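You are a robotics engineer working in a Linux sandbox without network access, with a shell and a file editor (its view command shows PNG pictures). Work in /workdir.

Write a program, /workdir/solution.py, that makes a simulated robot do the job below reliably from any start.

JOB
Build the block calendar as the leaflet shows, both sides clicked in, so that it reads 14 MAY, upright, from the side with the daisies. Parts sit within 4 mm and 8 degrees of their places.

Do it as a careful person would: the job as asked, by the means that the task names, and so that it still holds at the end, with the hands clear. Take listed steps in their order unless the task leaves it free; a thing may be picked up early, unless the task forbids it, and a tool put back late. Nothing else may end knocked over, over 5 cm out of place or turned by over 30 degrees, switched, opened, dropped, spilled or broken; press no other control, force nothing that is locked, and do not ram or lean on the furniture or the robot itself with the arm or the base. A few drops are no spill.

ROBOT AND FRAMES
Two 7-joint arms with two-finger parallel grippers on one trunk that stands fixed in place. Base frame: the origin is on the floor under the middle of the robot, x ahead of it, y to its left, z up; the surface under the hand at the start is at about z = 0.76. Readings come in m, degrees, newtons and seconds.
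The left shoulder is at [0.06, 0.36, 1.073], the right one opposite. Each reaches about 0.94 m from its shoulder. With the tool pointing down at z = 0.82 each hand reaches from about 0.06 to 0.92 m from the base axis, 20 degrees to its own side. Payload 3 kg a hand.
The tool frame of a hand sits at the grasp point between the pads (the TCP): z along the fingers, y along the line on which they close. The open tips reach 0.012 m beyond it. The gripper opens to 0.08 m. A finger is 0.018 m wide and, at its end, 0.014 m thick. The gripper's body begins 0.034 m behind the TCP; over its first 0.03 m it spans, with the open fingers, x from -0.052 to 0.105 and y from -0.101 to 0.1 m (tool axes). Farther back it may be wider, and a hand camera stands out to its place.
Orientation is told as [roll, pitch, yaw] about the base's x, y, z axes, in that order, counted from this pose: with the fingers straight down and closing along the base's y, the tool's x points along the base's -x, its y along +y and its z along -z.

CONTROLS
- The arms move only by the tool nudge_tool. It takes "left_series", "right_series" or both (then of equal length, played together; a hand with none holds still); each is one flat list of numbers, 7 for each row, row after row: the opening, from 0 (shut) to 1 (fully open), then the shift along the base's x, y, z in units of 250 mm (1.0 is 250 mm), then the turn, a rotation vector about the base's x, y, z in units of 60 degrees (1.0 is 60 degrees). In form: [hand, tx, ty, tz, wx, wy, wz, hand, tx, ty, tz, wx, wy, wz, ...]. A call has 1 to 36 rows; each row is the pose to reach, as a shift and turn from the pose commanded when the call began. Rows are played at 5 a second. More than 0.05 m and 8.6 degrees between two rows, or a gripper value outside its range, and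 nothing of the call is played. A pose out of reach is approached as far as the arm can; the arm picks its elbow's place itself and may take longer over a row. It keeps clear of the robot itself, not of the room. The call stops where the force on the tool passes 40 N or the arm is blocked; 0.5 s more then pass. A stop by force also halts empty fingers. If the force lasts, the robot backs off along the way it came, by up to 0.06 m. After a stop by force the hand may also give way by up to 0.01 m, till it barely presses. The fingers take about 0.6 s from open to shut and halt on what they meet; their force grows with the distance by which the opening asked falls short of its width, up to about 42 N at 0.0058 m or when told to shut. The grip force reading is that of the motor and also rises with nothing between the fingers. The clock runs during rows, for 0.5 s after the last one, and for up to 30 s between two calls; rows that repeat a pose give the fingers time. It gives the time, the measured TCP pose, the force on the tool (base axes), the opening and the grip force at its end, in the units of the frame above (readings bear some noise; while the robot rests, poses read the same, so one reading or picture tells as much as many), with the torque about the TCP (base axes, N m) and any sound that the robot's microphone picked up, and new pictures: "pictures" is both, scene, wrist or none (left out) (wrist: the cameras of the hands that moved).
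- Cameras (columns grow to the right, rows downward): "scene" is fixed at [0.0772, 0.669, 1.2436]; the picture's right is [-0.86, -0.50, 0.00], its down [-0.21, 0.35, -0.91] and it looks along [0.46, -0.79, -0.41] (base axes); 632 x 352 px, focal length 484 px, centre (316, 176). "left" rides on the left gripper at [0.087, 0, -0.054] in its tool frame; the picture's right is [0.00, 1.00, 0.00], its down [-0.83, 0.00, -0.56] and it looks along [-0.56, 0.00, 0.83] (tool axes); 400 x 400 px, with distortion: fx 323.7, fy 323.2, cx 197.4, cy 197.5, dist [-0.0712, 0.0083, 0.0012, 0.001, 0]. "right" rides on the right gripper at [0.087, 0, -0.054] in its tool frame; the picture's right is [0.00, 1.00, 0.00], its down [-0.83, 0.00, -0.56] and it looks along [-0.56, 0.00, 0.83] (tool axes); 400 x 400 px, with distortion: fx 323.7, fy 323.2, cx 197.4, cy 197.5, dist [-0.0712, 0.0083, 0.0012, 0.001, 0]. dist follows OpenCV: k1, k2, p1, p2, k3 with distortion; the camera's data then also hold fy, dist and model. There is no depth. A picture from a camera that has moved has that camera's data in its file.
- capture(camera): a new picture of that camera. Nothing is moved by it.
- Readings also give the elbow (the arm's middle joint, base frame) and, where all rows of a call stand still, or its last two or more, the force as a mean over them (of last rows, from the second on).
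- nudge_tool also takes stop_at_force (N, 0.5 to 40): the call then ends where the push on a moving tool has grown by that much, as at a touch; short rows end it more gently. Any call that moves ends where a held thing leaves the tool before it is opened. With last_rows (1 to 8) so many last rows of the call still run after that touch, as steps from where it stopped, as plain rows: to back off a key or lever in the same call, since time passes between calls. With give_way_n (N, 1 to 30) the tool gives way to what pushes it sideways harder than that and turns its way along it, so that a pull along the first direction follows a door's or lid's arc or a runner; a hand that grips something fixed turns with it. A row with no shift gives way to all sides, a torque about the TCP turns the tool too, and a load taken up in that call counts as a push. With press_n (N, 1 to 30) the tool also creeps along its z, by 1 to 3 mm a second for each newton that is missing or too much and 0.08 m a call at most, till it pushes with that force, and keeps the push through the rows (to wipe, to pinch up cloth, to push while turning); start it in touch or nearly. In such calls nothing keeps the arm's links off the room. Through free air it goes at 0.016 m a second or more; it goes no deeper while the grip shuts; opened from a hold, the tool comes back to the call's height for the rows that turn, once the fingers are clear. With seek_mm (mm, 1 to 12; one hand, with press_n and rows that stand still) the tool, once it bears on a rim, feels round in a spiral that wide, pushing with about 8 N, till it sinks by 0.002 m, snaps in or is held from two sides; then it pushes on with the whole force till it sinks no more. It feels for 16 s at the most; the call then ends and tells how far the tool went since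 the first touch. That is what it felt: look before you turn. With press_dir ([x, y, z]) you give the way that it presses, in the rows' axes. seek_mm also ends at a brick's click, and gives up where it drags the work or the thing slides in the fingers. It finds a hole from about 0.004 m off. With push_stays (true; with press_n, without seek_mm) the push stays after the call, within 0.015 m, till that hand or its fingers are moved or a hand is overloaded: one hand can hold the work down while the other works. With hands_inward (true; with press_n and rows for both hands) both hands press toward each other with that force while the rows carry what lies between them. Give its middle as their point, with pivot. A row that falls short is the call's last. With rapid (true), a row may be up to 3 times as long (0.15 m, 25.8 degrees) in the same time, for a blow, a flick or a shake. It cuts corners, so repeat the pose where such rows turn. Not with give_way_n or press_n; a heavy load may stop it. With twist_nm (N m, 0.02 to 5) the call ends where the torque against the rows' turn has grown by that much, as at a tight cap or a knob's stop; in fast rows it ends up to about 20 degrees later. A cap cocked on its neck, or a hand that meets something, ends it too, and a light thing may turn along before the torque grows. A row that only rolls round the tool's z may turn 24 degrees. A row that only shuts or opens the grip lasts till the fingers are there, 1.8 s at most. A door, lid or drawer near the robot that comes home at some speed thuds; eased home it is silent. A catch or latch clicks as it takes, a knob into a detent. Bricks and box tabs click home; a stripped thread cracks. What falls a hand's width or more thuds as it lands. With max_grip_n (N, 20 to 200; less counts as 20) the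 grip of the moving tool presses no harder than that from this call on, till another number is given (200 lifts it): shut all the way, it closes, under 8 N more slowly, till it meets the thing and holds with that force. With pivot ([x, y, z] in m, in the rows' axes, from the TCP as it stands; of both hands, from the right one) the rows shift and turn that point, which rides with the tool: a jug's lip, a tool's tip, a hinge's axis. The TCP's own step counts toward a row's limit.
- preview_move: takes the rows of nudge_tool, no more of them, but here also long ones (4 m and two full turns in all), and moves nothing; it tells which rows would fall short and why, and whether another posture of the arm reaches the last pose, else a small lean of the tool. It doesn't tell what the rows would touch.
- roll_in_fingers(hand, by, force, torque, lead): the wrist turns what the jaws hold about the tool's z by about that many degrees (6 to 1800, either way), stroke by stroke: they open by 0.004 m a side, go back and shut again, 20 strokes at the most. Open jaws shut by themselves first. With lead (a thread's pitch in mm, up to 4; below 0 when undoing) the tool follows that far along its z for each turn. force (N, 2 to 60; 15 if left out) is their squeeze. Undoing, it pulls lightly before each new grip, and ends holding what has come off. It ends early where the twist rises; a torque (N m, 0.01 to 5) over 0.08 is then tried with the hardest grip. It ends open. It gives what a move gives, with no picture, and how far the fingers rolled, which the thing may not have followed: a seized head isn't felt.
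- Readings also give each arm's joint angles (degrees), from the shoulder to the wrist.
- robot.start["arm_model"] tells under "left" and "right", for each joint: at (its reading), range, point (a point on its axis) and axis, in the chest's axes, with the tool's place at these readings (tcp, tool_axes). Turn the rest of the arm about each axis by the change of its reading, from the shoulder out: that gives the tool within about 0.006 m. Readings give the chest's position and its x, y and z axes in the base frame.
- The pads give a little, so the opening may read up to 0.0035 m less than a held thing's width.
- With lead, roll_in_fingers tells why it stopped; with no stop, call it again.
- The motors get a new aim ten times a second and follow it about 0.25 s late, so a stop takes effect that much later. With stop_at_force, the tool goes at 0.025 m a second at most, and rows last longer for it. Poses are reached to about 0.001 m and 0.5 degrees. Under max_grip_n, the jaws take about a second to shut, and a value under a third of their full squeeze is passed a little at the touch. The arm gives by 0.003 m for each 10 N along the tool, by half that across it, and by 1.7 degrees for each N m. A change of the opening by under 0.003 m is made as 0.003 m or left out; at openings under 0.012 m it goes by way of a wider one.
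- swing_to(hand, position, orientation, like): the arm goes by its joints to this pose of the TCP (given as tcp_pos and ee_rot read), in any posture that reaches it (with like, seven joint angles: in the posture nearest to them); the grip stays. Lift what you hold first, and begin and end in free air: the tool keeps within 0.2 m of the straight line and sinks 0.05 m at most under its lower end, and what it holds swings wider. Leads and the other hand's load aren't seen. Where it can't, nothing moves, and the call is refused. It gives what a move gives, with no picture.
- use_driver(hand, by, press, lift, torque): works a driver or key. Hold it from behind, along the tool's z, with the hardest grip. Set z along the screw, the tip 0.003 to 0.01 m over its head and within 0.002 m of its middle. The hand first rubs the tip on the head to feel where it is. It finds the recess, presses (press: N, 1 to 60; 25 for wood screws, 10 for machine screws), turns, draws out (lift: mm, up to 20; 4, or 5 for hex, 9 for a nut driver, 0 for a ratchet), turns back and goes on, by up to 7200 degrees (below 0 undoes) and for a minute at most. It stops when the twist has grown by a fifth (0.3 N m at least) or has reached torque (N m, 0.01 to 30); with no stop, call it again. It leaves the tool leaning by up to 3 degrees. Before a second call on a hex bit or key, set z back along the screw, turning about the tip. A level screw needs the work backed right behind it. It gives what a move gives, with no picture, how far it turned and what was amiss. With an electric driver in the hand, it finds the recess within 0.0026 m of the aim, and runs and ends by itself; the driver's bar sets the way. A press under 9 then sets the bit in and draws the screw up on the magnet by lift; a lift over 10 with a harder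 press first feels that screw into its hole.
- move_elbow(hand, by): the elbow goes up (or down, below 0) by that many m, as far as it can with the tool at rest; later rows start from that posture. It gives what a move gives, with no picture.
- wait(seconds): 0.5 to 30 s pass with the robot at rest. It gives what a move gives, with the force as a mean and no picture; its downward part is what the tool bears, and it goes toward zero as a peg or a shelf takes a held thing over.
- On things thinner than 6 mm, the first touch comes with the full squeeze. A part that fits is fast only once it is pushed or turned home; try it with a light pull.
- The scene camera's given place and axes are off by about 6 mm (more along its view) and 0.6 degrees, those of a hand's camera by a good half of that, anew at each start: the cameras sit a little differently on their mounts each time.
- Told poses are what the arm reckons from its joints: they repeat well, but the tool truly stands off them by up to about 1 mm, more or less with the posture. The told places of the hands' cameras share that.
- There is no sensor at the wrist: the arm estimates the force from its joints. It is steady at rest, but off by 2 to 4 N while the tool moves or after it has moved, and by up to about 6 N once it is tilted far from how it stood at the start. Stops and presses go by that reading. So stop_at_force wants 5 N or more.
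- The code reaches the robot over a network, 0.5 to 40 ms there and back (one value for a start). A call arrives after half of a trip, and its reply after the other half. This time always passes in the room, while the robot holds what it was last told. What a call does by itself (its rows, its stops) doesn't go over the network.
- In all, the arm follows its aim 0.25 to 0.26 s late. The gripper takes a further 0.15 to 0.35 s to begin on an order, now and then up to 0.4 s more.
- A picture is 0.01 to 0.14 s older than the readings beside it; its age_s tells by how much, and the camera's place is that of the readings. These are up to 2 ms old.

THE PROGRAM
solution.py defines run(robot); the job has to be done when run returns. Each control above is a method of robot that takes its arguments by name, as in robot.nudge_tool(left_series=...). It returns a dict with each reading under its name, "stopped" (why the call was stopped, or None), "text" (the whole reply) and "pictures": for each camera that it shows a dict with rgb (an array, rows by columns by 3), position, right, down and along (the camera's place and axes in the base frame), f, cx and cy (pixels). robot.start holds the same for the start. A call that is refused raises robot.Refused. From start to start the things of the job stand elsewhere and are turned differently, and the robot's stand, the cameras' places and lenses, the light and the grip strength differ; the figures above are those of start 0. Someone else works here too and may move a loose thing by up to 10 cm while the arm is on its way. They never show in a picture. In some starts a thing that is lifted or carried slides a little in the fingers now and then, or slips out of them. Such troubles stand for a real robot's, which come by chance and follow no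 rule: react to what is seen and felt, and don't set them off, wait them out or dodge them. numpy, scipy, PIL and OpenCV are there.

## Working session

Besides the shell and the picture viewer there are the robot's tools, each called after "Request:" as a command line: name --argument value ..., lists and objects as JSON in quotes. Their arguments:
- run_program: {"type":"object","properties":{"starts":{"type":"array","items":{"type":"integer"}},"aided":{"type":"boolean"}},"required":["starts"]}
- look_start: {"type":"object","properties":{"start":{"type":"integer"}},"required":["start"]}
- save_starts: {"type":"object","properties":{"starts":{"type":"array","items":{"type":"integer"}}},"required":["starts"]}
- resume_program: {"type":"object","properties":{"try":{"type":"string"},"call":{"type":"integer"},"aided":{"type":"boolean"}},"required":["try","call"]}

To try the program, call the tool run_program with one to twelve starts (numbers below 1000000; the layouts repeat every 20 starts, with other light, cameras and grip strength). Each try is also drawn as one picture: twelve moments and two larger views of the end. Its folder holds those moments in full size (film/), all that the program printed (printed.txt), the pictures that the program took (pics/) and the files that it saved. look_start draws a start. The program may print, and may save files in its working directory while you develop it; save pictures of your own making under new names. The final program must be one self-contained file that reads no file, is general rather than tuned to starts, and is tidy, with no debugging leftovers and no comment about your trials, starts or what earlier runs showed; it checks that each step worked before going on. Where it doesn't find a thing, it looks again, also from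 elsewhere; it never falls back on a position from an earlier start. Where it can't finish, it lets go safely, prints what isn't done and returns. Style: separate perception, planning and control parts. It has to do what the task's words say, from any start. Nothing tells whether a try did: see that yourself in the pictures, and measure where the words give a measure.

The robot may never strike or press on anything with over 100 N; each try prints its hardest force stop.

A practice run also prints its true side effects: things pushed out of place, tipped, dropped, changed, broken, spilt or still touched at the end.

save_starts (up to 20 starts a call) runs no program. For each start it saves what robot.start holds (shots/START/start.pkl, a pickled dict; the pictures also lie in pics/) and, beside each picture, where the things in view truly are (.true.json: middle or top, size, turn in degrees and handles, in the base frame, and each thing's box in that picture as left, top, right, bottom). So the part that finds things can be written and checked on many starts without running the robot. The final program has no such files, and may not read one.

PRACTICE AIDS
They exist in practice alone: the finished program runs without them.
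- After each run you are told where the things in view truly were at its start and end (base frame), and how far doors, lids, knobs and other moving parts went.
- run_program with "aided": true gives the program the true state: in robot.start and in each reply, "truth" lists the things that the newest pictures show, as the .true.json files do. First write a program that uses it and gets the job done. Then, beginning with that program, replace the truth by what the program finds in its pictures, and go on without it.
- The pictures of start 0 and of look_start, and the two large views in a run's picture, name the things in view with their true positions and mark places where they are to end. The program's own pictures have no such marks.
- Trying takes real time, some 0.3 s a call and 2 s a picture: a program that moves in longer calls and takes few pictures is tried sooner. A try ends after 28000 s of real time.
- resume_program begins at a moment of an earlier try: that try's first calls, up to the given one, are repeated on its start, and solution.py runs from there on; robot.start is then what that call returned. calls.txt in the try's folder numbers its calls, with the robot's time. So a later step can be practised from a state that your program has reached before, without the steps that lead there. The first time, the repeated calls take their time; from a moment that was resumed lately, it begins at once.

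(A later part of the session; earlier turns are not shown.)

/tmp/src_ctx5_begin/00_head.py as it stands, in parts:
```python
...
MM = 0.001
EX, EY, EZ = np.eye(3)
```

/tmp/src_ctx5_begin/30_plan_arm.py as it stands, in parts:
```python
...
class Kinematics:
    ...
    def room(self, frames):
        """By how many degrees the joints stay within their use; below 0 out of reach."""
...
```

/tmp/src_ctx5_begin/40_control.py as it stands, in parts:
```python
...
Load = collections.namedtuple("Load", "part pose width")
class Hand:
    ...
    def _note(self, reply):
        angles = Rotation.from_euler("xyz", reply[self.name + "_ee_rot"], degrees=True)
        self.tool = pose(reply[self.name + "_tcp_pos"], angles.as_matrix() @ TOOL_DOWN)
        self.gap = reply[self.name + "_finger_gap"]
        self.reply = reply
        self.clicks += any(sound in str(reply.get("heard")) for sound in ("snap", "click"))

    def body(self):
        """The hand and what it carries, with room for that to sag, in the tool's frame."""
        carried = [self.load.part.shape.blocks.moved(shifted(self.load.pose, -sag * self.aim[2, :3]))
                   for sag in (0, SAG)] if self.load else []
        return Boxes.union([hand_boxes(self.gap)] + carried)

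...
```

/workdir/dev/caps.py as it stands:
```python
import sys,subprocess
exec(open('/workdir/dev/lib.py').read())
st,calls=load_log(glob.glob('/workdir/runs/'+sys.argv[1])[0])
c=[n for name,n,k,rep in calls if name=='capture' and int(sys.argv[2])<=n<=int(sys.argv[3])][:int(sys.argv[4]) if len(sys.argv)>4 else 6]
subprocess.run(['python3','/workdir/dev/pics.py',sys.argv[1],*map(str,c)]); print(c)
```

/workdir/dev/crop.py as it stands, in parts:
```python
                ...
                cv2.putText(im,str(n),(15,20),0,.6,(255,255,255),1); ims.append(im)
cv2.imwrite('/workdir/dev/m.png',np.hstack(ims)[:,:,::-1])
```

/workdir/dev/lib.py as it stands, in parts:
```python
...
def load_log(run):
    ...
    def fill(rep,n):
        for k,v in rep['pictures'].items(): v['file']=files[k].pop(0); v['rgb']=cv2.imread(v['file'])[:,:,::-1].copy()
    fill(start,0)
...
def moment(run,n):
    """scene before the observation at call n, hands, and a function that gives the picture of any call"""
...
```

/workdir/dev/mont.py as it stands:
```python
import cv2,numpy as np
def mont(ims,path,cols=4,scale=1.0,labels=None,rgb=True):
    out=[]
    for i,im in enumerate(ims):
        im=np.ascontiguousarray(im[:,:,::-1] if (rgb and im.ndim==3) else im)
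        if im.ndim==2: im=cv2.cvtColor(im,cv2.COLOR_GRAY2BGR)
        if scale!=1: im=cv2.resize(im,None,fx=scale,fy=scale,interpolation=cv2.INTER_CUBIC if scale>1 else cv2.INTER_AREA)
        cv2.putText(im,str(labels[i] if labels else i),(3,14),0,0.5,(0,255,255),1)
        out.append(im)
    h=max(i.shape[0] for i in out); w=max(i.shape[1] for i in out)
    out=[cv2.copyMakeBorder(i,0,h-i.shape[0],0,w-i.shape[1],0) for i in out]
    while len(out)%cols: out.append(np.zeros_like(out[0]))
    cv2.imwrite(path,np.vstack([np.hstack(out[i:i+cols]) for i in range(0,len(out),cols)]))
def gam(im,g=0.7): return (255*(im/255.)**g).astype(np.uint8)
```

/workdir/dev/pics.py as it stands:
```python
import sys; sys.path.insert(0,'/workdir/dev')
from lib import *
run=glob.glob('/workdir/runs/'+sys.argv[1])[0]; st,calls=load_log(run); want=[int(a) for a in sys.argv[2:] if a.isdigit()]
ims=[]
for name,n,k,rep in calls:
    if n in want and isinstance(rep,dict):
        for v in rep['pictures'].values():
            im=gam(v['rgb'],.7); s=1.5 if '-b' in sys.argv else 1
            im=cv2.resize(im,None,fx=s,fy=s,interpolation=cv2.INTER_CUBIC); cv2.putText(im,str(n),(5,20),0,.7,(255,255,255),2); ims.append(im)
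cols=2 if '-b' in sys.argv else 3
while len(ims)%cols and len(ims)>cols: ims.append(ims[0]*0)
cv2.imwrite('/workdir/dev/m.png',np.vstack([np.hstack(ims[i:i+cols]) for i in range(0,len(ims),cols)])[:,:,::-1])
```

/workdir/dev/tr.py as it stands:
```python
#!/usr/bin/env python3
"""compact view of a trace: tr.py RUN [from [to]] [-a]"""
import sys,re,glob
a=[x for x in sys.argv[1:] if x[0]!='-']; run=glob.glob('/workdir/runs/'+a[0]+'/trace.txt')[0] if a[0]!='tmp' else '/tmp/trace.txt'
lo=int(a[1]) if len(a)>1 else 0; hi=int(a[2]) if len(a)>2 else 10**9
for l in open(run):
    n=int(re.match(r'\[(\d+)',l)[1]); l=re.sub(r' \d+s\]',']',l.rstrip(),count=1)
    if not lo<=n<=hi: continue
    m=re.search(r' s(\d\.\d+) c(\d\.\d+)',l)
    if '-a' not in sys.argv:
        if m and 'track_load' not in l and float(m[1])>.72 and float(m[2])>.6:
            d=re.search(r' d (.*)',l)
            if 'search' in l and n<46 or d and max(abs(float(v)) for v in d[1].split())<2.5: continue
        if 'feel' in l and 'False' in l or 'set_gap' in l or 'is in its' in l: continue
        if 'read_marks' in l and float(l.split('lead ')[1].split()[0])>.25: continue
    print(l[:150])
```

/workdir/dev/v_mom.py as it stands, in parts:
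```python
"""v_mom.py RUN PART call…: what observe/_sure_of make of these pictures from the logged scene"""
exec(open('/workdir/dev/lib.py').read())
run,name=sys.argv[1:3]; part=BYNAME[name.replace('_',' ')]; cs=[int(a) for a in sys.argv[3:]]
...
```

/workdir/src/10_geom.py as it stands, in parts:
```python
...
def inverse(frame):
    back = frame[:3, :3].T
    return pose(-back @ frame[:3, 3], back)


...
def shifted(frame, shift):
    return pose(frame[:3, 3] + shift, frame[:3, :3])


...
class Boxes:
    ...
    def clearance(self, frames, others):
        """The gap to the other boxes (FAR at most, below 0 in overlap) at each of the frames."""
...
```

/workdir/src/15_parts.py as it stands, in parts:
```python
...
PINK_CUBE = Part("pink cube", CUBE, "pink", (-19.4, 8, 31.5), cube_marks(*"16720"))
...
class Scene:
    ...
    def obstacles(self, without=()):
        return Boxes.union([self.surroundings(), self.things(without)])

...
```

Request:
run_program --starts '[21,22,23,24,26,28]' --aided true

```text
start 21: the program ran to its end; ended at 1441 s after 625 calls; force stops 1, the hardest at 40 N; side effects: cal pink is still touched; picture: runs/029_start21/film.png
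truly, at the start (base frame, m): green month bar middle [0.644, -0.269, 0.772], turned 106.0 degrees; orange month bar middle [0.774, -0.223, 0.772], turned 69.0 degrees; yellow month bar middle [0.721, -0.116, 0.772], turned -140.0 degrees; pink date cube middle [0.7, 0.287, 0.785], turned -34.0 degrees; blue date cube middle [0.728, 0.118, 0.785], turned 49.0 degrees; calendar roof middle [0.625, 0.014, 0.771], turned -75.0 degrees; calendar side middle [0.765, 0.233, 0.809], turned -90.0 degrees; calendar side middle [0.765, 0.187, 0.809], turned -90.0 degrees; teal work board middle [0.695, 0.01, 0.77], turned -90.0 degrees; calendar plinth middle [0.727, 0.01, 0.78], turned -90.0 degrees; calendar leaflet middle [0.926, 0.009, 0.893], turned -90.0 degrees; lilac crystal pen middle [0.955, 0.348, 0.774], turned 85.0 degrees; white pencil middle [0.975, 0.336, 0.774], turned 83.0 degrees; lemon print bag clip middle [0.93, 0.433, 0.775], turned -69.0 degrees; teal highlighter middle [0.979, 0.379, 0.776], turned 82.0 degrees; black twin marker middle [0.986, 0.324, 0.775], turned 83.0 degrees
truly, at the end (base frame, m): green month bar middle [0.767, 0.027, 0.788], turned 91.0 degrees; orange month bar middle [0.754, 0.026, 0.788], turned 91.0 degrees; yellow month bar middle [0.742, 0.027, 0.788], turned -89.0 degrees; pink date cube middle [0.786, 0.13, 0.826], turned -149.0 degrees; blue date cube middle [0.727, 0.118, 0.785], turned 51.0 degrees; calendar roof middle [0.625, 0.014, 0.771], turned -75.0 degrees; calendar side middle [0.753, 0.069, 0.811], turned -89.0 degrees; calendar side middle [0.755, -0.016, 0.811], turned 91.0 degrees; calendar plinth middle [0.746, 0.026, 0.78], turned -89.0 degrees; teal work board middle [0.695, 0.01, 0.77], turned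 -90.0 degrees; calendar leaflet middle [0.927, 0.009, 0.893], turned -90.0 degrees; woven basket middle [1.033, 0.394, 0.809], turned -90.0 degrees; blue card offcut middle [0.96, -0.221, 0.76], turned -28.0 degrees; label maker middle [1.17, -0.071, 0.78], turned -90.0 degrees
truly, parts that move: lemon print bag clip lever turns from 0 (shut) to 20 (open) degrees: -0 at the start, -0 to -0 on the way, -0 at the end; label maker print key slides from 0 (shut) to 2 (open) mm: -0 at the start, -0 to -0 on the way, -0 at the end; label maker space key slides from 0 (shut) to 2 (open) mm: -0 at the start, -0 to -0 on the way, -0 at the end; top right drawer cabinet drawer slides from 0 (shut) to 315 (open) mm: 0 at the start, 0 to 0 on the way, 0 at the end; biscuit clip lever turns from 0 (shut) to 16 (open) degrees: -0 at the start, -0 to -0 on the way, -0 at the end; crystal pen top turns from 0 (shut) to 180 (open) degrees: -0 at the start, -0 to -0 on the way, -0 at the end; tie-dye memo pad cover turns from 0 (shut) to 190 (open) degrees: -0 at the start, -0 to -0 on the way, -0 at the end; embosser lever turns from -22 (shut) to 2 (open) degrees: -22 at the start, -22 to -22 on the way, -22 at the end
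[625] Not finished, as the left hand has no clear way. Not in place: pink cube, blue cube, roof.
[625] Clearing the hands again: the left hand has no clear way.
[625] Clearing the hands again: the left hand has no clear way.
[625] Clearing the hands again: the left hand has no clear way.

start 22: the program ran to its end; ended at 483 s after 229 calls; force stops 0; side effects: none; picture: runs/029_start22/film.png
truly, at the start (base frame, m): green month bar middle [0.749, -0.284, 0.772], turned 83.0 degrees; orange month bar middle [0.573, -0.041, 0.772], turned -29.0 degrees; yellow month bar middle [0.572, -0.196, 0.772], turned 115.0 degrees; pink date cube middle [0.632, -0.149, 0.785], turned 95.0 degrees; blue date cube middle [0.596, 0.227, 0.785], turned -105.0 degrees; calendar roof middle [0.581, -0.336, 0.771], turned -2.0 degrees; calendar side middle [0.715, 0.183, 0.809], turned -90.0 degrees; calendar side middle [0.715, 0.137, 0.809], turned -90.0 degrees; calendar plinth middle [0.677, -0.04, 0.78], turned -90.0 degrees; teal work board middle [0.645, -0.04, 0.77], turned -90.0 degrees
truly, at the end (base frame, m): green month bar middle [0.749, -0.284, 0.772], turned 83.0 degrees; orange month bar middle [0.573, -0.041, 0.772], turned -29.0 degrees; yellow month bar middle [0.572, -0.196, 0.772], turned 115.0 degrees; pink date cube middle [0.632, -0.149, 0.785], turned 95.0 degrees; blue date cube middle [0.596, 0.227, 0.785], turned -105.0 degrees; calendar roof middle [0.581, -0.336, 0.771], turned -2.0 degrees; calendar side middle [0.633, 0.092, 0.787], turned -89.0 degrees; calendar side middle [0.688, -0.085, 0.811], turned -90.0 degrees
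truly, parts that move: lemon print bag clip lever turns from 0 (shut) to 20 (open) degrees: -0 at the start, -0 to -0 on the way, -0 at the end; top right drawer cabinet drawer slides from 0 (shut) to 315 (open) mm: 0 at the start, 0 to 0 on the way, 0 at the end; second right drawer cabinet drawer slides from 0 (shut) to 315 (open) mm: 0 at the start, 0 to 0 on the way, 0 at the end; grey floral bag clip lever turns from 0 (shut) to 20 (open) degrees: -0 at the start, -0 to -0 on the way, -0 at the end; embosser lever turns from -22 (shut) to 2 (open) degrees: -22 at the start, -22 to -22 on the way, -22 at the end; label maker print key slides from 0 (shut) to 2 (open) mm: -0 at the start, -0 to -0 on the way, -0 at the end; label maker delete key slides from 0 (shut) to 2 (open) mm: -0 at the start, -0 to -0 on the way, -0 at the end; label maker letter M key slides from 0 (shut) to 2 (open) mm: -0 at the start, -0 to -0 on the way, -0 at the end
[228] Not finished, as there is no way to move the left side. Not in place: left side, green bar, orange bar, yellow bar, pink cube, blue cube, roof.

start 23: the program ran to its end; ended at 330 s after 175 calls; force stops 0; side effects: none; picture: runs/029_start23/film.png
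truly, at the start (base frame, m): green month bar middle [0.73, -0.102, 0.772], turned 60.0 degrees; orange month bar middle [0.69, -0.005, 0.772], turned -53.0 degrees; yellow month bar middle [0.545, -0.083, 0.772], turned -56.0 degrees; pink date cube middle [0.657, 0.208, 0.785], turned 41.0 degrees; blue date cube middle [0.655, 0.392, 0.785], turned 167.0 degrees; calendar roof middle [0.57, 0.06, 0.771], turned -90.0 degrees; calendar side middle [0.715, 0.333, 0.809], turned -90.0 degrees; calendar side middle [0.715, 0.287, 0.809], turned -90.0 degrees; teal work board middle [0.645, 0.11, 0.77], turned -90.0 degrees; calendar plinth middle [0.677, 0.11, 0.78], turned -90.0 degrees; long marker cap middle [0.871, 0.432, 0.775], turned 83.0 degrees
truly, at the end (base frame, m): green month bar middle [0.73, -0.102, 0.772], turned 60.0 degrees; orange month bar middle [0.69, -0.005, 0.772], turned -53.0 degrees; yellow month bar middle [0.545, -0.083, 0.772], turned -56.0 degrees; pink date cube middle [0.566, 0.299, 0.785], turned 30.0 degrees; blue date cube middle [0.655, 0.392, 0.785], turned 167.0 degrees; calendar roof middle [0.57, 0.06, 0.771], turned -90.0 degrees; calendar side middle [0.672, 0.125, 0.786], turned 95.0 degrees; calendar side middle [0.683, 0.065, 0.811], turned -90.0 degrees
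truly, parts that move: lemon print bag clip lever turns from 0 (shut) to 20 (open) degrees: -0 at the start, -0 to -0 on the way, -0 at the end; top right drawer cabinet drawer slides from 0 (shut) to 315 (open) mm: 0 at the start, 0 to 0 on the way, 0 at the end; embosser lever turns from -22 (shut) to 2 (open) degrees: -22 at the start, -22 to -22 on the way, -22 at the end; biscuit clip lever turns from 0 (shut) to 16 (open) degrees: -0 at the start, -0 to -0 on the way, -0 at the end; second right drawer cabinet drawer slides from 0 (shut) to 315 (open) mm: 0 at the start, 0 to 0 on the way, 0 at the end; label maker print key slides from 0 (shut) to 2 (open) mm: -0 at the start, -0 to -0 on the way, -0 at the end
[174] Not finished, as there is no way to move the left side. Not in place: left side, green bar, orange bar, yellow bar, pink cube, blue cube, roof.

start 24: the program ran to its end; ended at 801 s after 388 calls; force stops 0; side effects: none; picture: runs/029_start24/film.png
truly, at the start (base frame, m): green month bar middle [0.584, -0.325, 0.772], turned -84.0 degrees; orange month bar middle [0.587, -0.207, 0.772], turned -85.0 degrees; yellow month bar middle [0.728, -0.276, 0.772], turned 50.0 degrees; pink date cube middle [0.697, 0.14, 0.785], turned 149.0 degrees; blue date cube middle [0.604, 0.252, 0.785], turned -42.0 degrees; calendar roof middle [0.62, -0.09, 0.771], turned -90.0 degrees; calendar side middle [0.765, 0.183, 0.809], turned -90.0 degrees; calendar side middle [0.765, 0.137, 0.809], turned -90.0 degrees; teal work board middle [0.695, -0.04, 0.77], turned -90.0 degrees; calendar plinth middle [0.727, -0.04, 0.78], turned -90.0 degrees; box lid middle [0.92, -0.41, 0.857], turned -90.0 degrees; gift box middle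 [0.92, -0.41, 0.808], turned -90.0 degrees
truly, at the end (base frame, m): pink date cube middle [0.732, -0.019, 0.813], turned -86.0 degrees; blue date cube middle [0.735, -0.058, 0.813], turned -86.0 degrees; calendar roof middle [0.734, -0.038, 0.842], turned -86.0 degrees; calendar side middle [0.731, 0.004, 0.811], turned -86.0 degrees; calendar side middle [0.737, -0.081, 0.811], turned -85.0 degrees
truly, parts that move: lemon print bag clip lever turns from 0 (shut) to 20 (open) degrees: -0 at the start, -0 to -0 on the way, -0 at the end; top right drawer cabinet drawer slides from 0 (shut) to 315 (open) mm: 0 at the start, 0 to 0 on the way, 0 at the end; grey floral bag clip lever turns from 0 (shut) to 20 (open) degrees: -0 at the start, -0 to -0 on the way, -0 at the end; biscuit clip lever turns from 0 (shut) to 16 (open) degrees: -0 at the start, -0 to -0 on the way, -0 at the end; second right drawer cabinet drawer slides from 0 (shut) to 315 (open) mm: 0 at the start, 0 to 0 on the way, 0 at the end; embosser lever turns from -22 (shut) to 2 (open) degrees: -22 at the start, -22 to -22 on the way, -22 at the end; label maker print key slides from 0 (shut) to 2 (open) mm: -0 at the start, -0 to -0 on the way, -0 at the end; label maker delete key slides from 0 (shut) to 2 (open) mm: -0 at the start, -0 to -0 on the way, -0 at the end
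[387] The calendar is built and reads 14 MAY.

start 26: the program ran to its end; ended at 1050 s after 429 calls; force stops 0; side effects: cal side1 on the floor; picture: runs/029_start26/film.png
truly, at the start (base frame, m): green month bar middle [0.546, -0.272, 0.772], turned 71.0 degrees; orange month bar middle [0.616, -0.282, 0.772], turned -40.0 degrees; yellow month bar middle [0.62, -0.18, 0.772], turned -40.0 degrees; pink date cube middle [0.48, -0.217, 0.785], turned 91.0 degrees; blue date cube middle [0.481, 0.231, 0.785], turned 0.0 degrees; calendar roof middle [0.519, -0.006, 0.771], turned -114.0 degrees; calendar side middle [0.665, 0.183, 0.809], turned -90.0 degrees; calendar side middle [0.665, 0.137, 0.809], turned -90.0 degrees; calendar plinth middle [0.627, -0.04, 0.78], turned -90.0 degrees; teal work board middle [0.595, -0.04, 0.77], turned -90.0 degrees; long marker cap middle [0.821, 0.282, 0.775], turned 83.0 degrees; lemon print bag clip lever middle [0.828, 0.382, 0.781], turned to -0.0 degrees (shut 0.0, open 20.0); lilac crystal pen middle [0.855, 0.298, 0.774], turned 85.0 degrees; white pencil middle [0.875, 0.287, 0.774], turned 83.0 degrees; lemon print bag clip middle [0.83, 0.383, 0.775], turned -69.0 degrees; calendar leaflet middle [0.826, -0.041, 0.893], turned -90.0 degrees
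truly, at the end (base frame, m): green month bar middle [0.546, -0.272, 0.772], turned 71.0 degrees; orange month bar middle [0.616, -0.282, 0.772], turned -40.0 degrees; yellow month bar middle [0.62, -0.18, 0.772], turned -40.0 degrees; pink date cube middle [0.48, -0.217, 0.785], turned 91.0 degrees; blue date cube middle [0.481, 0.231, 0.785], turned 0.0 degrees; calendar roof middle [0.519, -0.006, 0.771], turned -114.0 degrees; calendar side middle [0.665, 0.183, 0.809], turned -90.0 degrees; calendar side middle [0.569, 0.055, 0.004], turned 164.0 degrees
truly, parts that move: lemon print bag clip lever turns from 0 (shut) to 20 (open) degrees: -0 at the start, -0 to -0 on the way, -0 at the end; top right drawer cabinet drawer slides from 0 (shut) to 315 (open) mm: 0 at the start, 0 to 0 on the way, 0 at the end; embosser lever turns from -22 (shut) to 2 (open) degrees: -22 at the start, -22 to -22 on the way, -22 at the end; grey floral bag clip lever turns from 0 (shut) to 20 (open) degrees: -0 at the start, -0 to -0 on the way, -0 at the end; correction tape supply reel turns from 0 (shut) to 360 (open) degrees: -0 at the start, -0 to -0 on the way, -0 at the end; biscuit clip lever turns from 0 (shut) to 16 (open) degrees: -0 at the start, -0 to -0 on the way, -0 at the end; label maker print key slides from 0 (shut) to 2 (open) mm: -0 at the start, -0 to -0 on the way, -0 at the end
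[427] Not finished, as the right side isn't seen well enough. Not in place: right side, left side, green bar, orange bar, yellow bar, pink cube, blue cube, roof.

start 28: the program ran to its end; ended at 893 s after 460 calls; force stops 0; side effects: none; picture: runs/029_start28/film.png
truly, at the start (base frame, m): green month bar middle [0.652, -0.359, 0.772], turned 111.0 degrees; orange month bar middle [0.788, -0.332, 0.772], turned 110.0 degrees; yellow month bar middle [0.724, -0.333, 0.772], turned -56.0 degrees; pink date cube middle [0.801, -0.221, 0.785], turned 139.0 degrees; blue date cube middle [0.742, 0.212, 0.785], turned 90.0 degrees; calendar roof middle [0.672, -0.105, 0.771], turned 97.0 degrees; calendar side middle [0.815, 0.133, 0.809], turned -90.0 degrees; calendar side middle [0.815, 0.087, 0.809], turned -90.0 degrees
truly, at the end (base frame, m): yellow month bar middle [0.772, -0.092, 0.788], turned -90.0 degrees; pink date cube middle [0.783, -0.071, 0.813], turned -90.0 degrees; blue date cube middle [0.783, -0.109, 0.813], turned -90.0 degrees; calendar roof middle [0.784, -0.09, 0.842], turned 90.0 degrees; calendar side middle [0.784, -0.048, 0.811], turned 90.0 degrees; calendar side middle [0.784, -0.133, 0.811], turned -89.0 degrees
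truly, parts that move: lemon print bag clip lever turns from 0 (shut) to 20 (open) degrees: -0 at the start, -0 to -0 on the way, -0 at the end; top right drawer cabinet drawer slides from 0 (shut) to 315 (open) mm: 0 at the start, 0 to 0 on the way, 0 at the end; second right drawer cabinet drawer slides from 0 (shut) to 315 (open) mm: 0 at the start, 0 to 0 on the way, 0 at the end; embosser lever turns from -22 (shut) to 2 (open) degrees: -22 at the start, -22 to -22 on the way, -22 at the end; third right drawer cabinet drawer slides from 0 (shut) to 315 (open) mm: 0 at the start, 0 to 0 on the way, 0 at the end; grey floral bag clip lever turns from 0 (shut) to 20 (open) degrees: -0 at the start, -0 to -0 on the way, -0 at the end
[459] The calendar is built and reads 14 MAY.
```

```bash
cd /workdir; python3 dev/sum.py '029*'
```

```text
029_start23 175 |  yell 229.2/34 pink 209.6/120 blue 306.0/-103 cale 141.8/0 | *63 right side slip; *100 left side slip; 135 hand touched something above left side x2; 155 left side slip; 165 there is no way to move left side x9; 174 Not finished, as there is no way to move left side. Not in place: left side, green bar, orange bar, yellow bar, pink cube, blue cube, roof; 
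029_start22 229 |  yell 186.4/-155 pink 141.2/-175 blue 304.1/-15(old) cale 320.8/88 | *59 right side slip; *100 left side slip; 130 left side isn't seen well enough x4; 216 there is no way to move left side x8; 228 Not finished, as there is no way to move left side. Not in place: left side, green bar, orange bar, yellow bar, pink cube, blue cube, roof; 
029_start24 388 |  yell 1.4/0 pink 0.8/0 blue 0.6/0 cale 0.4/0 | *63 right side slip; 125 hand has no room to set left side down; 194 there is no way to move green bar x2; *249 yellow bar slip; 358 roof slip; 
029_start28 460 |  yell 1.1/0 pink 1.3/0 blue 1.8/0 cale 1.0/0 | *60 roof slip; *120 left side slip; *241 yellow bar slip; 304 pink cube slip; *319 pink cube slip; *381 blue cube slip; 436 roof slip; 
029_start26 429 |  yell 141.0/50 pink 251.8/-179 blue 329.9/90 cale 140.2/-24 | *63 right side slip; 121 right side isn't seen well enough x2; 193 there is no way to move right side x2; 251 right side isn't seen well enough x2; 308 there is no way to move right side x4; 369 right side isn't seen well enough x2; 427 Not finished, as right side isn't seen well enough. Not in place: right side, left side, green bar, orange bar, yellow bar, pink cube, blue cube, roof; 
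029_start21 625 |  yell 1.1/0 pink 96.1/-60 blue 118.1/140 cale 147.7/14 | *59 right side slip; 114 right side isn't seen well enough x3; 221 right side isn't where it was x3; 321 right side isn't seen well enough; 384 right side doesn't go down into its place; *444 left side slip; *612 pink cube slip; 625 left hand has no clear way x12; 625 Not finished, as left hand has no clear way. Not in place: pink cube, blue cube, roof; 625 Clearing hands again: left hand has no clear way x3; 
```

```bash
cd /workdir; python3 - <<'E'
exec(open('/workdir/dev/lib.py').read())
ims=[]
for r,back in (('029_start22',1),('029_start22',3),('029_start23',1),('029_start23',14),('029_start21',1),('029_start26',0)):
    st,calls=load_log('runs/'+r); c=[(n,rep) for name,n,k,rep in calls if name=='capture']
    n,rep=c[-back] if back else [x for x in c if x[0]>63][0]
    im=gam(list(rep['pictures'].values())[0]['rgb'],.7); cv2.putText(im,r[4:]+' %d'%n,(5,20),0,.7,(255,255,255),2); ims.append(im)
cv2.imwrite('dev/m.png',np.vstack([np.hstack(ims[:3]),np.hstack(ims[3:])])[:,:,::-1])
E
python3 dev/tr.py 029_start21 608 626 -a | cut -c1-220 | uniq | head -20; python3 dev/tr.py 029_start26 56 66 -a | cut -c1-200
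```

```text
[612] set_gap left 0.0 20N q [ 38.  53. -20.  61.   9.  72. -67.]
[612] CHAOS dropped pink cube travel [0.754 0.048 0.927]
[612] >> Trying again: the pink cube slipped out of the fingers.
[615] track_calendar s0.97 c0.69 v0.85 n51 d -0.3 -0.1 -0.2 -0.1 0.2 0.2
[615] track pink cube s0.46 c0.11 v0.94 n24 d -2.3 2.3 -0.3 -0.0 -0.0 -0.1
[615] search pink cube s0.98 c0.96 v0.82 n17 dbt0.02 at [0.788 0.131 0.785]
[615] track pink cube s0.97 c0.96 v0.82 n17 d -0.1 -0.0 -0.4 -0.1 1.0 -0.4
[617] track_calendar s0.93 c0.78 v1.22 n73 d -0.4 -0.4 0.0 0.0 -0.0 0.1
[617] track pink cube s1.00 c0.97 v1.00 n28 d -0.2 -0.0 0.2 -0.2 0.0 0.2
[617] read_marks pink cube lead 0.48 turned 120
[617] sits pink cube False off -85.1 35.3 -28.0 -80.7 46.8 -46.9
[617] TRANSFER pink cube left w38 [  0. -17.   0.] [0.788 0.131 0.802] yaw 31 tilt 0 -> [ 0.676 -0.12   0.801] yaw 30 tilt 0 False
[619] track_calendar s0.88 c0.86 v1.15 n69 d 0.3 0.3 -0.1 0.1 -0.1 -0.2
[619] track pink cube s1.00 c0.94 v1.00 n26 d 0.2 0.0 0.1 0.3 -0.2 0.3
[619] read_marks pink cube lead 0.80 turned 0
[622] feel left False z 0.8012 err 0.4 -0.0 -0.4 0.1 -0.2 0.0 F [0.4, -0.3, 1.1]
[624] set_gap left 37.4 26N q [ 38.  65. -34.  65.  35.  59.  34.]
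[625] >> Trying again: the left hand has no clear way.
[625] >> Not finished, as the left hand has no clear way. Not in place: pink cube, blue cube, roof.
[625] >> Clearing the hands again: the left hand has no clear way.
[56] feel left False z 0.8329 err -0.1 -0.3 -0.4 0.1 -0.3 -0.1 F [1.6, 0.2, -0.6]
[58] set_gap left 7.9 38N q [-15.  44.  39. 104. -38.  46.  43.]
[63] set_gap left 0.0 29N q [  7.  50.  41.  81. -35.  62.  55.]
[63] CHAOS dropped right side travel [ 0.634 -0.08   0.9  ]
[63] >> Trying again: the right side slipped out of the fingers.
```

View /workdir/dev/m.png

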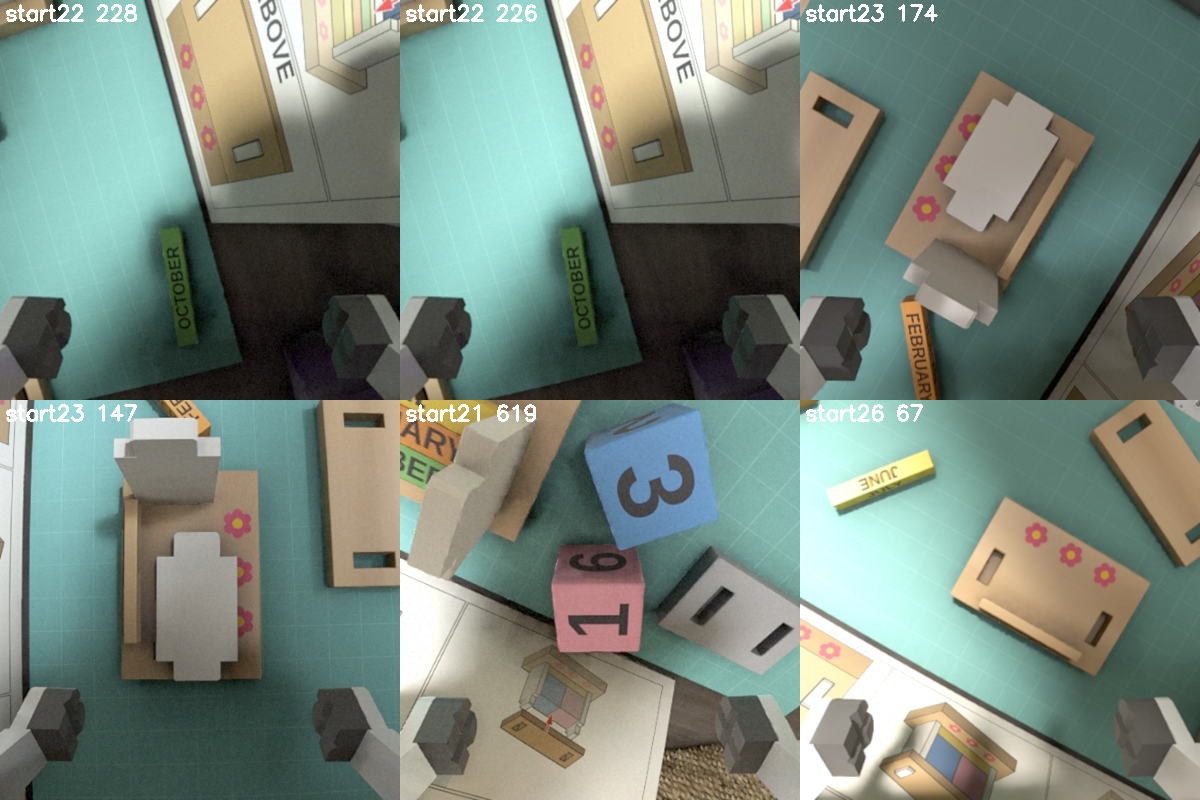

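```bash
cd /workdir; python3 dev/tr.py 029_start21 56 400 -a | grep -v "track \|search \|track_cal\|set_gap\|hunt\|n=2" | cut -c1-190 | head -70; cat > /tmp/c3.py <<'E'
exec(open('/workdir/dev/lib.py').read())
sc,H,pic=moment('029_start21',625); h=H[0]; h.aim=h.tool
st,calls=load_log('runs/029_start21')
tool=[rep for name,n,k,rep in calls if n==624][0]; h._note(tool); g=h.tool; h._note(calls[-1][3]); h.aim=h.tool
h.load=Load(PINK_CUBE,inverse(g)@sc.poses[PINK_CUBE],.038)
obs=sc.obstacles([PINK_CUBE]); print(h.tool[:3,3],h.body().clearance(h.tool,obs),h.kinematics.room(h.tool))
for dz in range(0,200,25): f=shifted(h.tool,dz*MM*EZ); print(dz,h.body().clearance(f,obs),h.kinematics.room(f))
E
python3 /tmp/c3.py; cat src/30_plan_arm.py | sed -n 1,119p
```

```text
[59] CHAOS dropped right side travel [ 0.738 -0.02   0.901]
[59] >> Trying again: the right side slipped out of the fingers.
[78] search_tumbled right side s0.56 c0.89 v0.99 n83 dbt0.34 n=3 at [0.828 0.172 0.789] tilt 17 d 66.6 -14.3 6.5 -54.9 -85.9 54.6
[100] search_tumbled right side s0.43 c0.73 v1.00 n79 dbt0.08 n=3 at [ 0.842 -0.193  0.797] tilt 27 d -3.1 64.1 33.7 -43.7 -60.3 61.8
[114] >> Trying again: the right side isn't seen well enough.
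[119] search_tumbled right side s0.36 c0.56 v1.00 n76 dbt0.10 n=3 at [0.773 0.204 0.783] tilt 0 d 0.1 -1.1 -0.4 -0.0 -0.1 -2.6
[127] unwind right q [-23.8, -25.5, -0.1, 148.0, -0.1, 57.6, -24.0]
[139] search_tumbled right side s0.31 c0.85 v1.00 n112 dbt0.37 n=3 at [ 0.864 -0.226  0.823] tilt 47 d 13.7 -14.4 56.0 50.0 6.9 98.5
[145] >> Trying again: the right side isn't seen well enough.
[165] search_tumbled right side s0.35 c0.80 v1.00 n142 dbt0.08 n=3 at [ 0.855 -0.22   0.847] tilt 22 d 7.7 -27.2 83.1 110.9 1.7 -8.9
[183] search_tumbled right side s0.31 c0.60 v1.00 n75 dbt0.08 n=3 at [0.751 0.205 0.784] tilt 0 d -1.3 -1.0 -5.8 3.5 -1.6 -3.4
[191] unwind right q [-23.8, -25.5, -0.2, 148.0, 0.1, 57.6, -24.2]
[201] search_tumbled right side s0.48 c0.67 v1.00 n77 dbt0.05 n=3 at [ 0.835 -0.086  0.785] tilt 14 d 0.1 8.9 12.0 128.5 25.3 90.8
[201] >> Trying again: the right side isn't seen well enough.
[215] unwind left q [-23.7, -25.7, -0.2, 148.2, -0.3, 57.4, -23.8]
[219] sits right side False off -241.8 106.2 9.7 10.7 -23.2 -87.1
[219] TRANSFER right side left w42 [-5.  0. 28.] [0.841 0.219 0.845] yaw -173 tilt 30 -> [ 0.736 -0.028  0.837] yaw 90 tilt 30 True
[221] >> Trying again: the right side isn't where it was.
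[232] search_tumbled right side s0.48 c0.74 v0.47 n59 dbt0.32 n=3 at [0.763 0.198 0.779] tilt 9 d 2.1 -2.0 -2.4 1.9 -2.1 0.7
[242] unwind right q [-23.7, -25.8, -0.2, 148.3, -0.4, 57.3, -23.5]
[249] search_tumbled right side s0.63 c0.84 v1.00 n96 dbt0.04 n=3 at [0.765 0.197 0.81 ] tilt 43 d 6.8 6.4 26.0 -46.7 5.7 2.6
[249] sits right side False off -230.3 29.0 0.7 -2.9 -137.0 5.0
[249] TRANSFER right side left w42 [-12.   0. -32.] [0.768 0.183 0.842] yaw -91 tilt 5 -> [ 0.584 -0.16   0.782] yaw 180 tilt 44 False
[253] >> Trying again: the right side isn't where it was.
[259] search_tumbled right side s0.38 c0.71 v1.00 n102 dbt0.11 n=3 at [0.767 0.199 0.812] tilt 42 d 0.1 0.1 0.5 0.5 -0.2 0.3
[274] search_tumbled right side s0.64 c0.85 v1.00 n98 dbt0.04 n=3 at [0.766 0.198 0.811] tilt 44 d 1.0 4.9 27.0 126.6 -45.7 13.7
[274] sits right side False off -231.6 28.9 1.3 -3.0 -135.7 6.9
[274] TRANSFER right side left w42 [ 12.   0. -32.] [0.77  0.184 0.842] yaw -90 tilt 6 -> [ 0.584 -0.16   0.782] yaw 180 tilt 44 False
[278] >> Trying again: the right side isn't where it was.
[284] search_tumbled right side s0.41 c0.71 v1.00 n98 dbt0.10 n=3 at [0.767 0.2   0.812] tilt 44 d -0.0 0.0 0.1 0.4 0.7 -0.9
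[296] unwind right q [-23.6, -25.7, -0.3, 148.3, -0.3, 57.3, -24.0]
[302] search_tumbled right side s0.35 c0.86 v1.00 n67 dbt0.11 n=3 at [0.751 0.197 0.817] tilt 0 d -6.4 2.0 33.4 -69.6 -68.8 68.9
[321] search_tumbled right side s0.45 c0.80 v0.87 n71 dbt0.05 n=3 at [ 0.84  -0.278  0.803] tilt 13 d 30.3 60.4 39.3 64.6 -51.9 -66.0
[321] >> Trying again: the right side isn't seen well enough.
[343] sits right side False off -70.0 -69.2 -9.4 96.8 2.1 2.7
[343] TRANSFER right side right w8 [  0. -12.   1.] [0.664 0.037 0.812] yaw 3 tilt 44 -> [ 0.724 -0.033  0.81 ] yaw -180 tilt 53 True
[350] feel right False z 0.8129 err 0.3 0.2 0.4 0.2 -0.1 -0.0 F [0.6, 1.0, 1.7]
[356] track_load right side s0.93 c0.94 v0.95 n31 d(tool) -0.5 -0.7 0.0 -0.2 0.1 0.1
[357] feel right True z 0.8191 err 0.4 -0.7 8.8 -0.1 -0.2 -0.0 F [-0.9, 1.5, 3.2]
[358] feel right True z 0.8191 err -0.6 0.5 35.0 -0.0 0.1 -0.0 F [-1.7, 1.1, 3.1]
[359] feel right True z 0.8191 err 0.2 0.2 35.0 0.0 -0.0 -0.1 F [-1.1, 1.6, 1.4]
[361] feel right True z 0.8189 err 1.1 0.4 35.0 -0.2 0.2 -0.5 F [-2.1, 1.6, 2.8]
[361] seek () {} z 0.8189 F [-2.1, 1.6, 2.8]  stopped in row 4 (right hand): the force on the tool changed by as much as was asked; the
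[364] track_load right side s0.92 c0.94 v0.94 n28 d(tool) -0.0 -0.0 -0.3 -0.0 0.4 0.0
[366] track_load right side s0.92 c0.94 v0.94 n28 d(tool) 0.2 0.0 -0.1 -0.0 0.1 0.0
[367] feel right True z 0.8190 err -0.4 -0.0 9.0 0.1 -0.3 -0.1 F [-1.2, 2.0, 3.0]
[368] feel right True z 0.8190 err -0.1 -0.1 35.0 0.0 0.0 0.0 F [-0.2, 0.9, 2.1]
[369] feel right True z 0.8189 err -0.1 -0.1 34.9 0.2 -0.3 0.0 F [-0.9, 1.4, 3.1]
[370] seek () {} z 0.8028 F [-1.5, 1.5, 1.8]  stopped in row 3 (right hand): it sank and bears again, or is held from two sides; the com
[371] feel right True z 0.8025 err -0.2 0.4 34.7 0.0 0.0 0.0 F [-1.6, 1.1, 3.5]
[372] _call right stopped in row 20 (right hand): the force on the tool passed its limit at 40 N (the readings are from after th | 0.5 1.1 28.9 0.6 -0
[372] feel right True z 0.7964 err 0.5 1.1 28.9 0.6 -0.9 -0.0 F [-1.2, 1.2, 6.6]
[375] track_load right side s0.90 c0.94 v0.95 n32 d(tool) 5.5 0.0 -3.6 -0.0 0.6 -0.0
[377] track_load right side s0.93 c0.94 v0.95 n32 d(tool) 0.1 0.0 -0.1 0.0 0.0 -0.0
[378] feel right True z 0.8124 err -0.0 0.1 8.9 0.1 0.0 0.1 F [-1.0, 1.4, 2.9]
[379] feel right True z 0.8123 err 0.0 0.0 34.9 0.0 -0.0 -0.1 F [-0.6, 2.1, 2.2]
[380] feel right True z 0.8121 err -0.2 0.1 34.8 -0.0 0.1 0.1 F [-1.4, 1.7, 2.9]
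[381] seek () {} z 0.7967 F [-1.8, 1.0, 1.7]  stopped in row 3 (right hand): it sank and bears again, or is held from two sides; the com
[382] feel right True z 0.7967 err -0.5 0.4 35.0 0.1 -0.2 -0.0 F [-1.6, 1.4, 2.2]
[383] feel right True z 0.7964 err 0.2 -0.5 34.7 0.8 -0.8 0.0 F [-2.6, 0.9, 5.4]
[384] >> Trying again: the right side doesn't go down into its place.
[386] track_load right side s0.93 c0.86 v0.95 n32 d(tool) 0.4 0.1 -0.3 -0.1 0.4 0.0
[387] feel right True z 0.8088 err -0.2 0.7 7.3 0.2 -0.1 -0.1 F [-0.7, 2.1, 0.9]
[395] unwind right q [-23.8, -25.6, -0.2, 148.1, -0.2, 57.5, -23.8]
[398] sits right side False off -220.4 24.2 -2.1 0.0 0.0 -1.2
[398] TRANSFER right side left w8 [ 0.  0. 15.] [0.767 0.186 0.822] yaw 180 tilt 0 -> [ 0.746 -0.035  0.824] yaw -179 tilt 0 True
[0.787 0.131 0.842] [0.014] [34.01]
0 [0.014] [34.01]
25 [0.014] [34.211]
50 [0.03] [33.989]
75 [0.03] [33.339]
100 [0.03] [32.244]
125 [0.03] [30.671]
150 [0.03] [28.566]
175 [0.03] [25.84]


# ======================================================================================
# Planning
# ======================================================================================

def wrapped(angle):
    """An angle in radians, brought within half a turn of zero."""
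    return (angle + np.pi) % (2 * np.pi) - np.pi


def tool_yaw(frames):
    """How far each tool pose is turned about the vertical, in radians."""
    turned = frames[..., :3, :3] @ TOOL_DOWN
    return np.arctan2(turned[..., 1, 0] - turned[..., 0, 1], turned[..., 0, 0] + turned[..., 1, 1])


def tool_pose(position, yaw, lean=0.0, sway=0.0):
    """A tool that points down at a yaw, then leans about its y and sways about its x."""
    return pose(position, turn(EZ, yaw) @ TOOL_DOWN @ turn(EY, lean) @ turn(EX, sway))


class Kinematics:
    """An arm's chain of joints. It tells what is in reach with the elbow about upright."""

    USED = np.radians([(-120, 120), (-70, 90), (-60, 60), (34, 167), (-100, 100), (-24, 165),
                       (-199, 109)])

    def __init__(self, model, chest):
        self.points = apply(chest, model["point"])
        self.axes = np.array([chest[:3, :3] @ unit(np.array(axis)) for axis in model["axis"]])
        self.rest = np.radians(model["at"])
        axes = Rotation.from_matrix(np.array(model["tool_axes"]).T).as_matrix()
        self.tool = chest @ pose(model["tcp"], axes)
        self.shoulder = self.points[0]

    def _bearing(self, frames):
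        way = frames[..., :3, 3] - self.shoulder
        return np.arctan2(way[..., 1], way[..., 0])

    def wrist_yaw(self, frames):
        """The tool's yaw, counted the way round that the last joint can turn."""
        middle = (tool_yaw(self.tool) + self._bearing(frames) - self._bearing(self.tool)
                  + np.sign(self.axes[6, 2]) * (self.USED[6].mean() - self.rest[6]))
        return middle + wrapped(tool_yaw(frames) - middle)

    def _forward(self, angles):
        """The tool's rotations, positions and Jacobians."""
        rotation = np.broadcast_to(np.eye(3), (len(angles), 3, 3))
        origin = np.zeros((len(angles), 3))
        axes, points = [], []
        for axis, point, angle in zip(self.axes, self.points, (angles - self.rest).T):
            axes.append(rotation @ axis)
            points.append(rotation @ point + origin)
            skew = np.cross(np.eye(3), axis)
            rotation = rotation @ (np.eye(3) + np.multiply.outer(np.sin(angle), skew)
                                   + np.multiply.outer(1 - np.cos(angle), skew @ skew))
            origin = points[-1] - rotation @ point
        position = rotation @ self.tool[:3, 3] + origin
        axes, points = np.stack(axes, 1), np.stack(points, 1)
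        jacobian = np.concatenate([np.cross(axes, position[:, None] - points), axes], 2)
        return rotation @ self.tool[:3, :3], position, jacobian.transpose(0, 2, 1)

    def solve(self, frames):
        """The joint angles for each pose, and whether they reach it."""
        swing = self._bearing(frames) - self._bearing(self.tool)
        angles = np.tile(np.radians([0.0, 30, 0, 90, 0, 60, 0]), (len(frames), 1))
        angles[:, 0] = self.rest[0] + self.rest[2] + np.sign(self.axes[0, 2]) * swing
        angles[:, 6] = self.rest[6] + np.sign(self.axes[6, 2]) * (
            self.wrist_yaw(frames) - tool_yaw(self.tool) - swing)
        for _ in range(9):
            rotation, position, jacobian = self._forward(angles)
            spin = np.cross(rotation, frames[:, :3, :3], axis=1).sum(2) / 2
            error = np.hstack([frames[:, :3, 3] - position, spin])
            slopes = jacobian.transpose(0, 2, 1)
            step = (slopes @ np.linalg.solve(jacobian @ slopes + 1e-5 * np.eye(6),
                                             error[..., None]))[..., 0]
            angles += step / np.maximum(np.abs(step).max(1, keepdims=True) / 0.5, 1)
        return angles, np.abs(error).max(1) < 2 * MM

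    def room(self, frames):
        """By how many degrees the joints stay within their use; below 0 out of reach."""
        frames = np.asarray(frames).reshape(-1, 4, 4)
        if not len(frames):
            return np.zeros(0)
        angles, reached = self.solve(frames)
        room = np.minimum(angles - self.USED[:, 0], self.USED[:, 1] - angles)
        return np.where(reached, np.degrees(room.min(1)), -90.0)

    def between(self, start, end, shares):
        """Poses on the straight way between two poses, turning as the wrist can."""
        ends = np.array([start, end])
        yaws = self.wrist_yaw(ends)
        spins = Rotation.from_rotvec(np.outer(yaws, EZ))
        tilts = (spins.inv() * Rotation.from_matrix(ends[:, :3, :3] @ TOOL_DOWN)).as_rotvec()
        mix = np.column_stack([1 - shares, shares])
        rotations = Rotation.from_rotvec(np.outer(mix @ yaws, EZ)) * Rotation.from_rotvec(
            mix @ tilts)
        frames = np.tile(np.eye(4), (len(shares), 1, 1))
        frames[:, :3, :3] = rotations.as_matrix() @ TOOL_DOWN
        frames[:, :3, 3] = mix @ ends[:, :3, 3]
        return frames

    def steps(self, start, end, stride, angle):
        """How many steps of at most that stride and angle the way takes."""
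        ends = np.array([start, end])
        yaw = np.degrees(np.abs(np.diff(self.wrist_yaw(ends))[0]))
        own = [turn(EZ, -np.degrees(tool_yaw(frame))) @ frame[:3, :3] for frame in ends]
        lean = distance_and_angle(pose(rotation=own[0]), pose(rotation=own[1]))[1]
        length = np.linalg.norm(end[:3, 3] - start[:3, 3])
        return max(1, int(np.ceil(max(length / stride, (yaw + lean) / angle))))

    def along(self, waypoints, stride=0.012, angle=6.0):
        """Closely spaced poses along the waypoints, without the first one."""
        legs = []
        for start, end in zip(waypoints, waypoints[1:]):
            count = self.steps(start, end, stride, angle)
            legs.append(self.between(start, end, np.arange(1, count + 1) / count))
        return np.concatenate(legs)
```

```bash
cd /workdir; python3 dev/tr.py 029_start21 340 386 -a | grep "track_cal\|search_cal" | cut -c1-190; python3 dev/caps.py 029_start21 343 386 6; python3 - <<'E'
exec(open('/workdir/dev/lib.py').read())
st,calls=load_log('/workdir/runs/029_start21')
for name,n,k,rep in calls:
    if 343<=n<=387 and isinstance(rep,dict):
        if name=='capture': print(n,[(t['name'][-6:],t['centre'],t['yaw'],t['tilt']) for t in rep['truth'] if 'plinth' in t['name'] or 'side' in t['name']])
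        elif n in(357,360,361,370,372,378,381): print(n,rep['right_tcp_pos'],rep['right_ee_rot'],rep.get('heard'),rep['stopped'][:200])
E
```

```text
[341] track_calendar s0.94 c0.72 v1.32 n79 d -0.0 0.3 -0.1 0.0 -0.2 -0.1
[343] track_calendar s0.98 c0.79 v0.91 n55 d -0.0 -0.2 -0.1 0.0 0.1 0.1
[347] track_calendar s0.98 c0.87 v0.93 n56 d 0.1 0.1 0.3 0.0 -0.0 0.1
[356] track_calendar s0.97 c0.87 v0.59 n35 d -0.3 0.3 -0.2 -0.0 0.1 -0.2
[364] track_calendar s0.64 c0.80 v0.68 n41 d 7.1 -2.0 0.0 -0.0 0.0 0.5
[366] track_calendar s0.68 c0.81 v0.60 n36 d 0.1 -1.5 -0.0 -0.0 -0.0 0.1
[375] track_calendar s0.69 c0.78 v0.59 n35 d 1.8 2.8 -0.1 0.0 0.0 0.2
[377] track_calendar s0.68 c0.79 v0.61 n37 d 0.2 -1.0 0.1 -0.0 -0.0 0.2
[343, 347, 356, 364, 366, 375]
343 [('r side', [0.765, 0.233, 0.809], -90.0, 0), ('r side', [0.665, 0.037, 0.8], -87.0, 97), ('plinth', [0.727, 0.01, 0.78], -90.0, 0)]
347 [('r side', [0.765, 0.233, 0.809], -90.0, 0), ('r side', [0.665, 0.037, 0.8], -87.0, 97), ('plinth', [0.727, 0.01, 0.78], -90.0, 0)]
356 [('r side', [0.765, 0.233, 0.809], -90.0, 0), ('r side', [0.736, -0.034, 0.852], 90.0, 0), ('plinth', [0.727, 0.01, 0.78], -90.0, 0)]
357 [0.7242, -0.0346, 0.8191] [0.0, 53.0, -179.9] None stopped in row 12 (right hand): the force on the tool changed by as much as was asked; the commanded pose now lies on the row's line, as far along as the tool gotTraceback (most recent call last):
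  File "<stdin>", line 6, in <module>
TypeError: 'NoneType' object is not subscriptable
```

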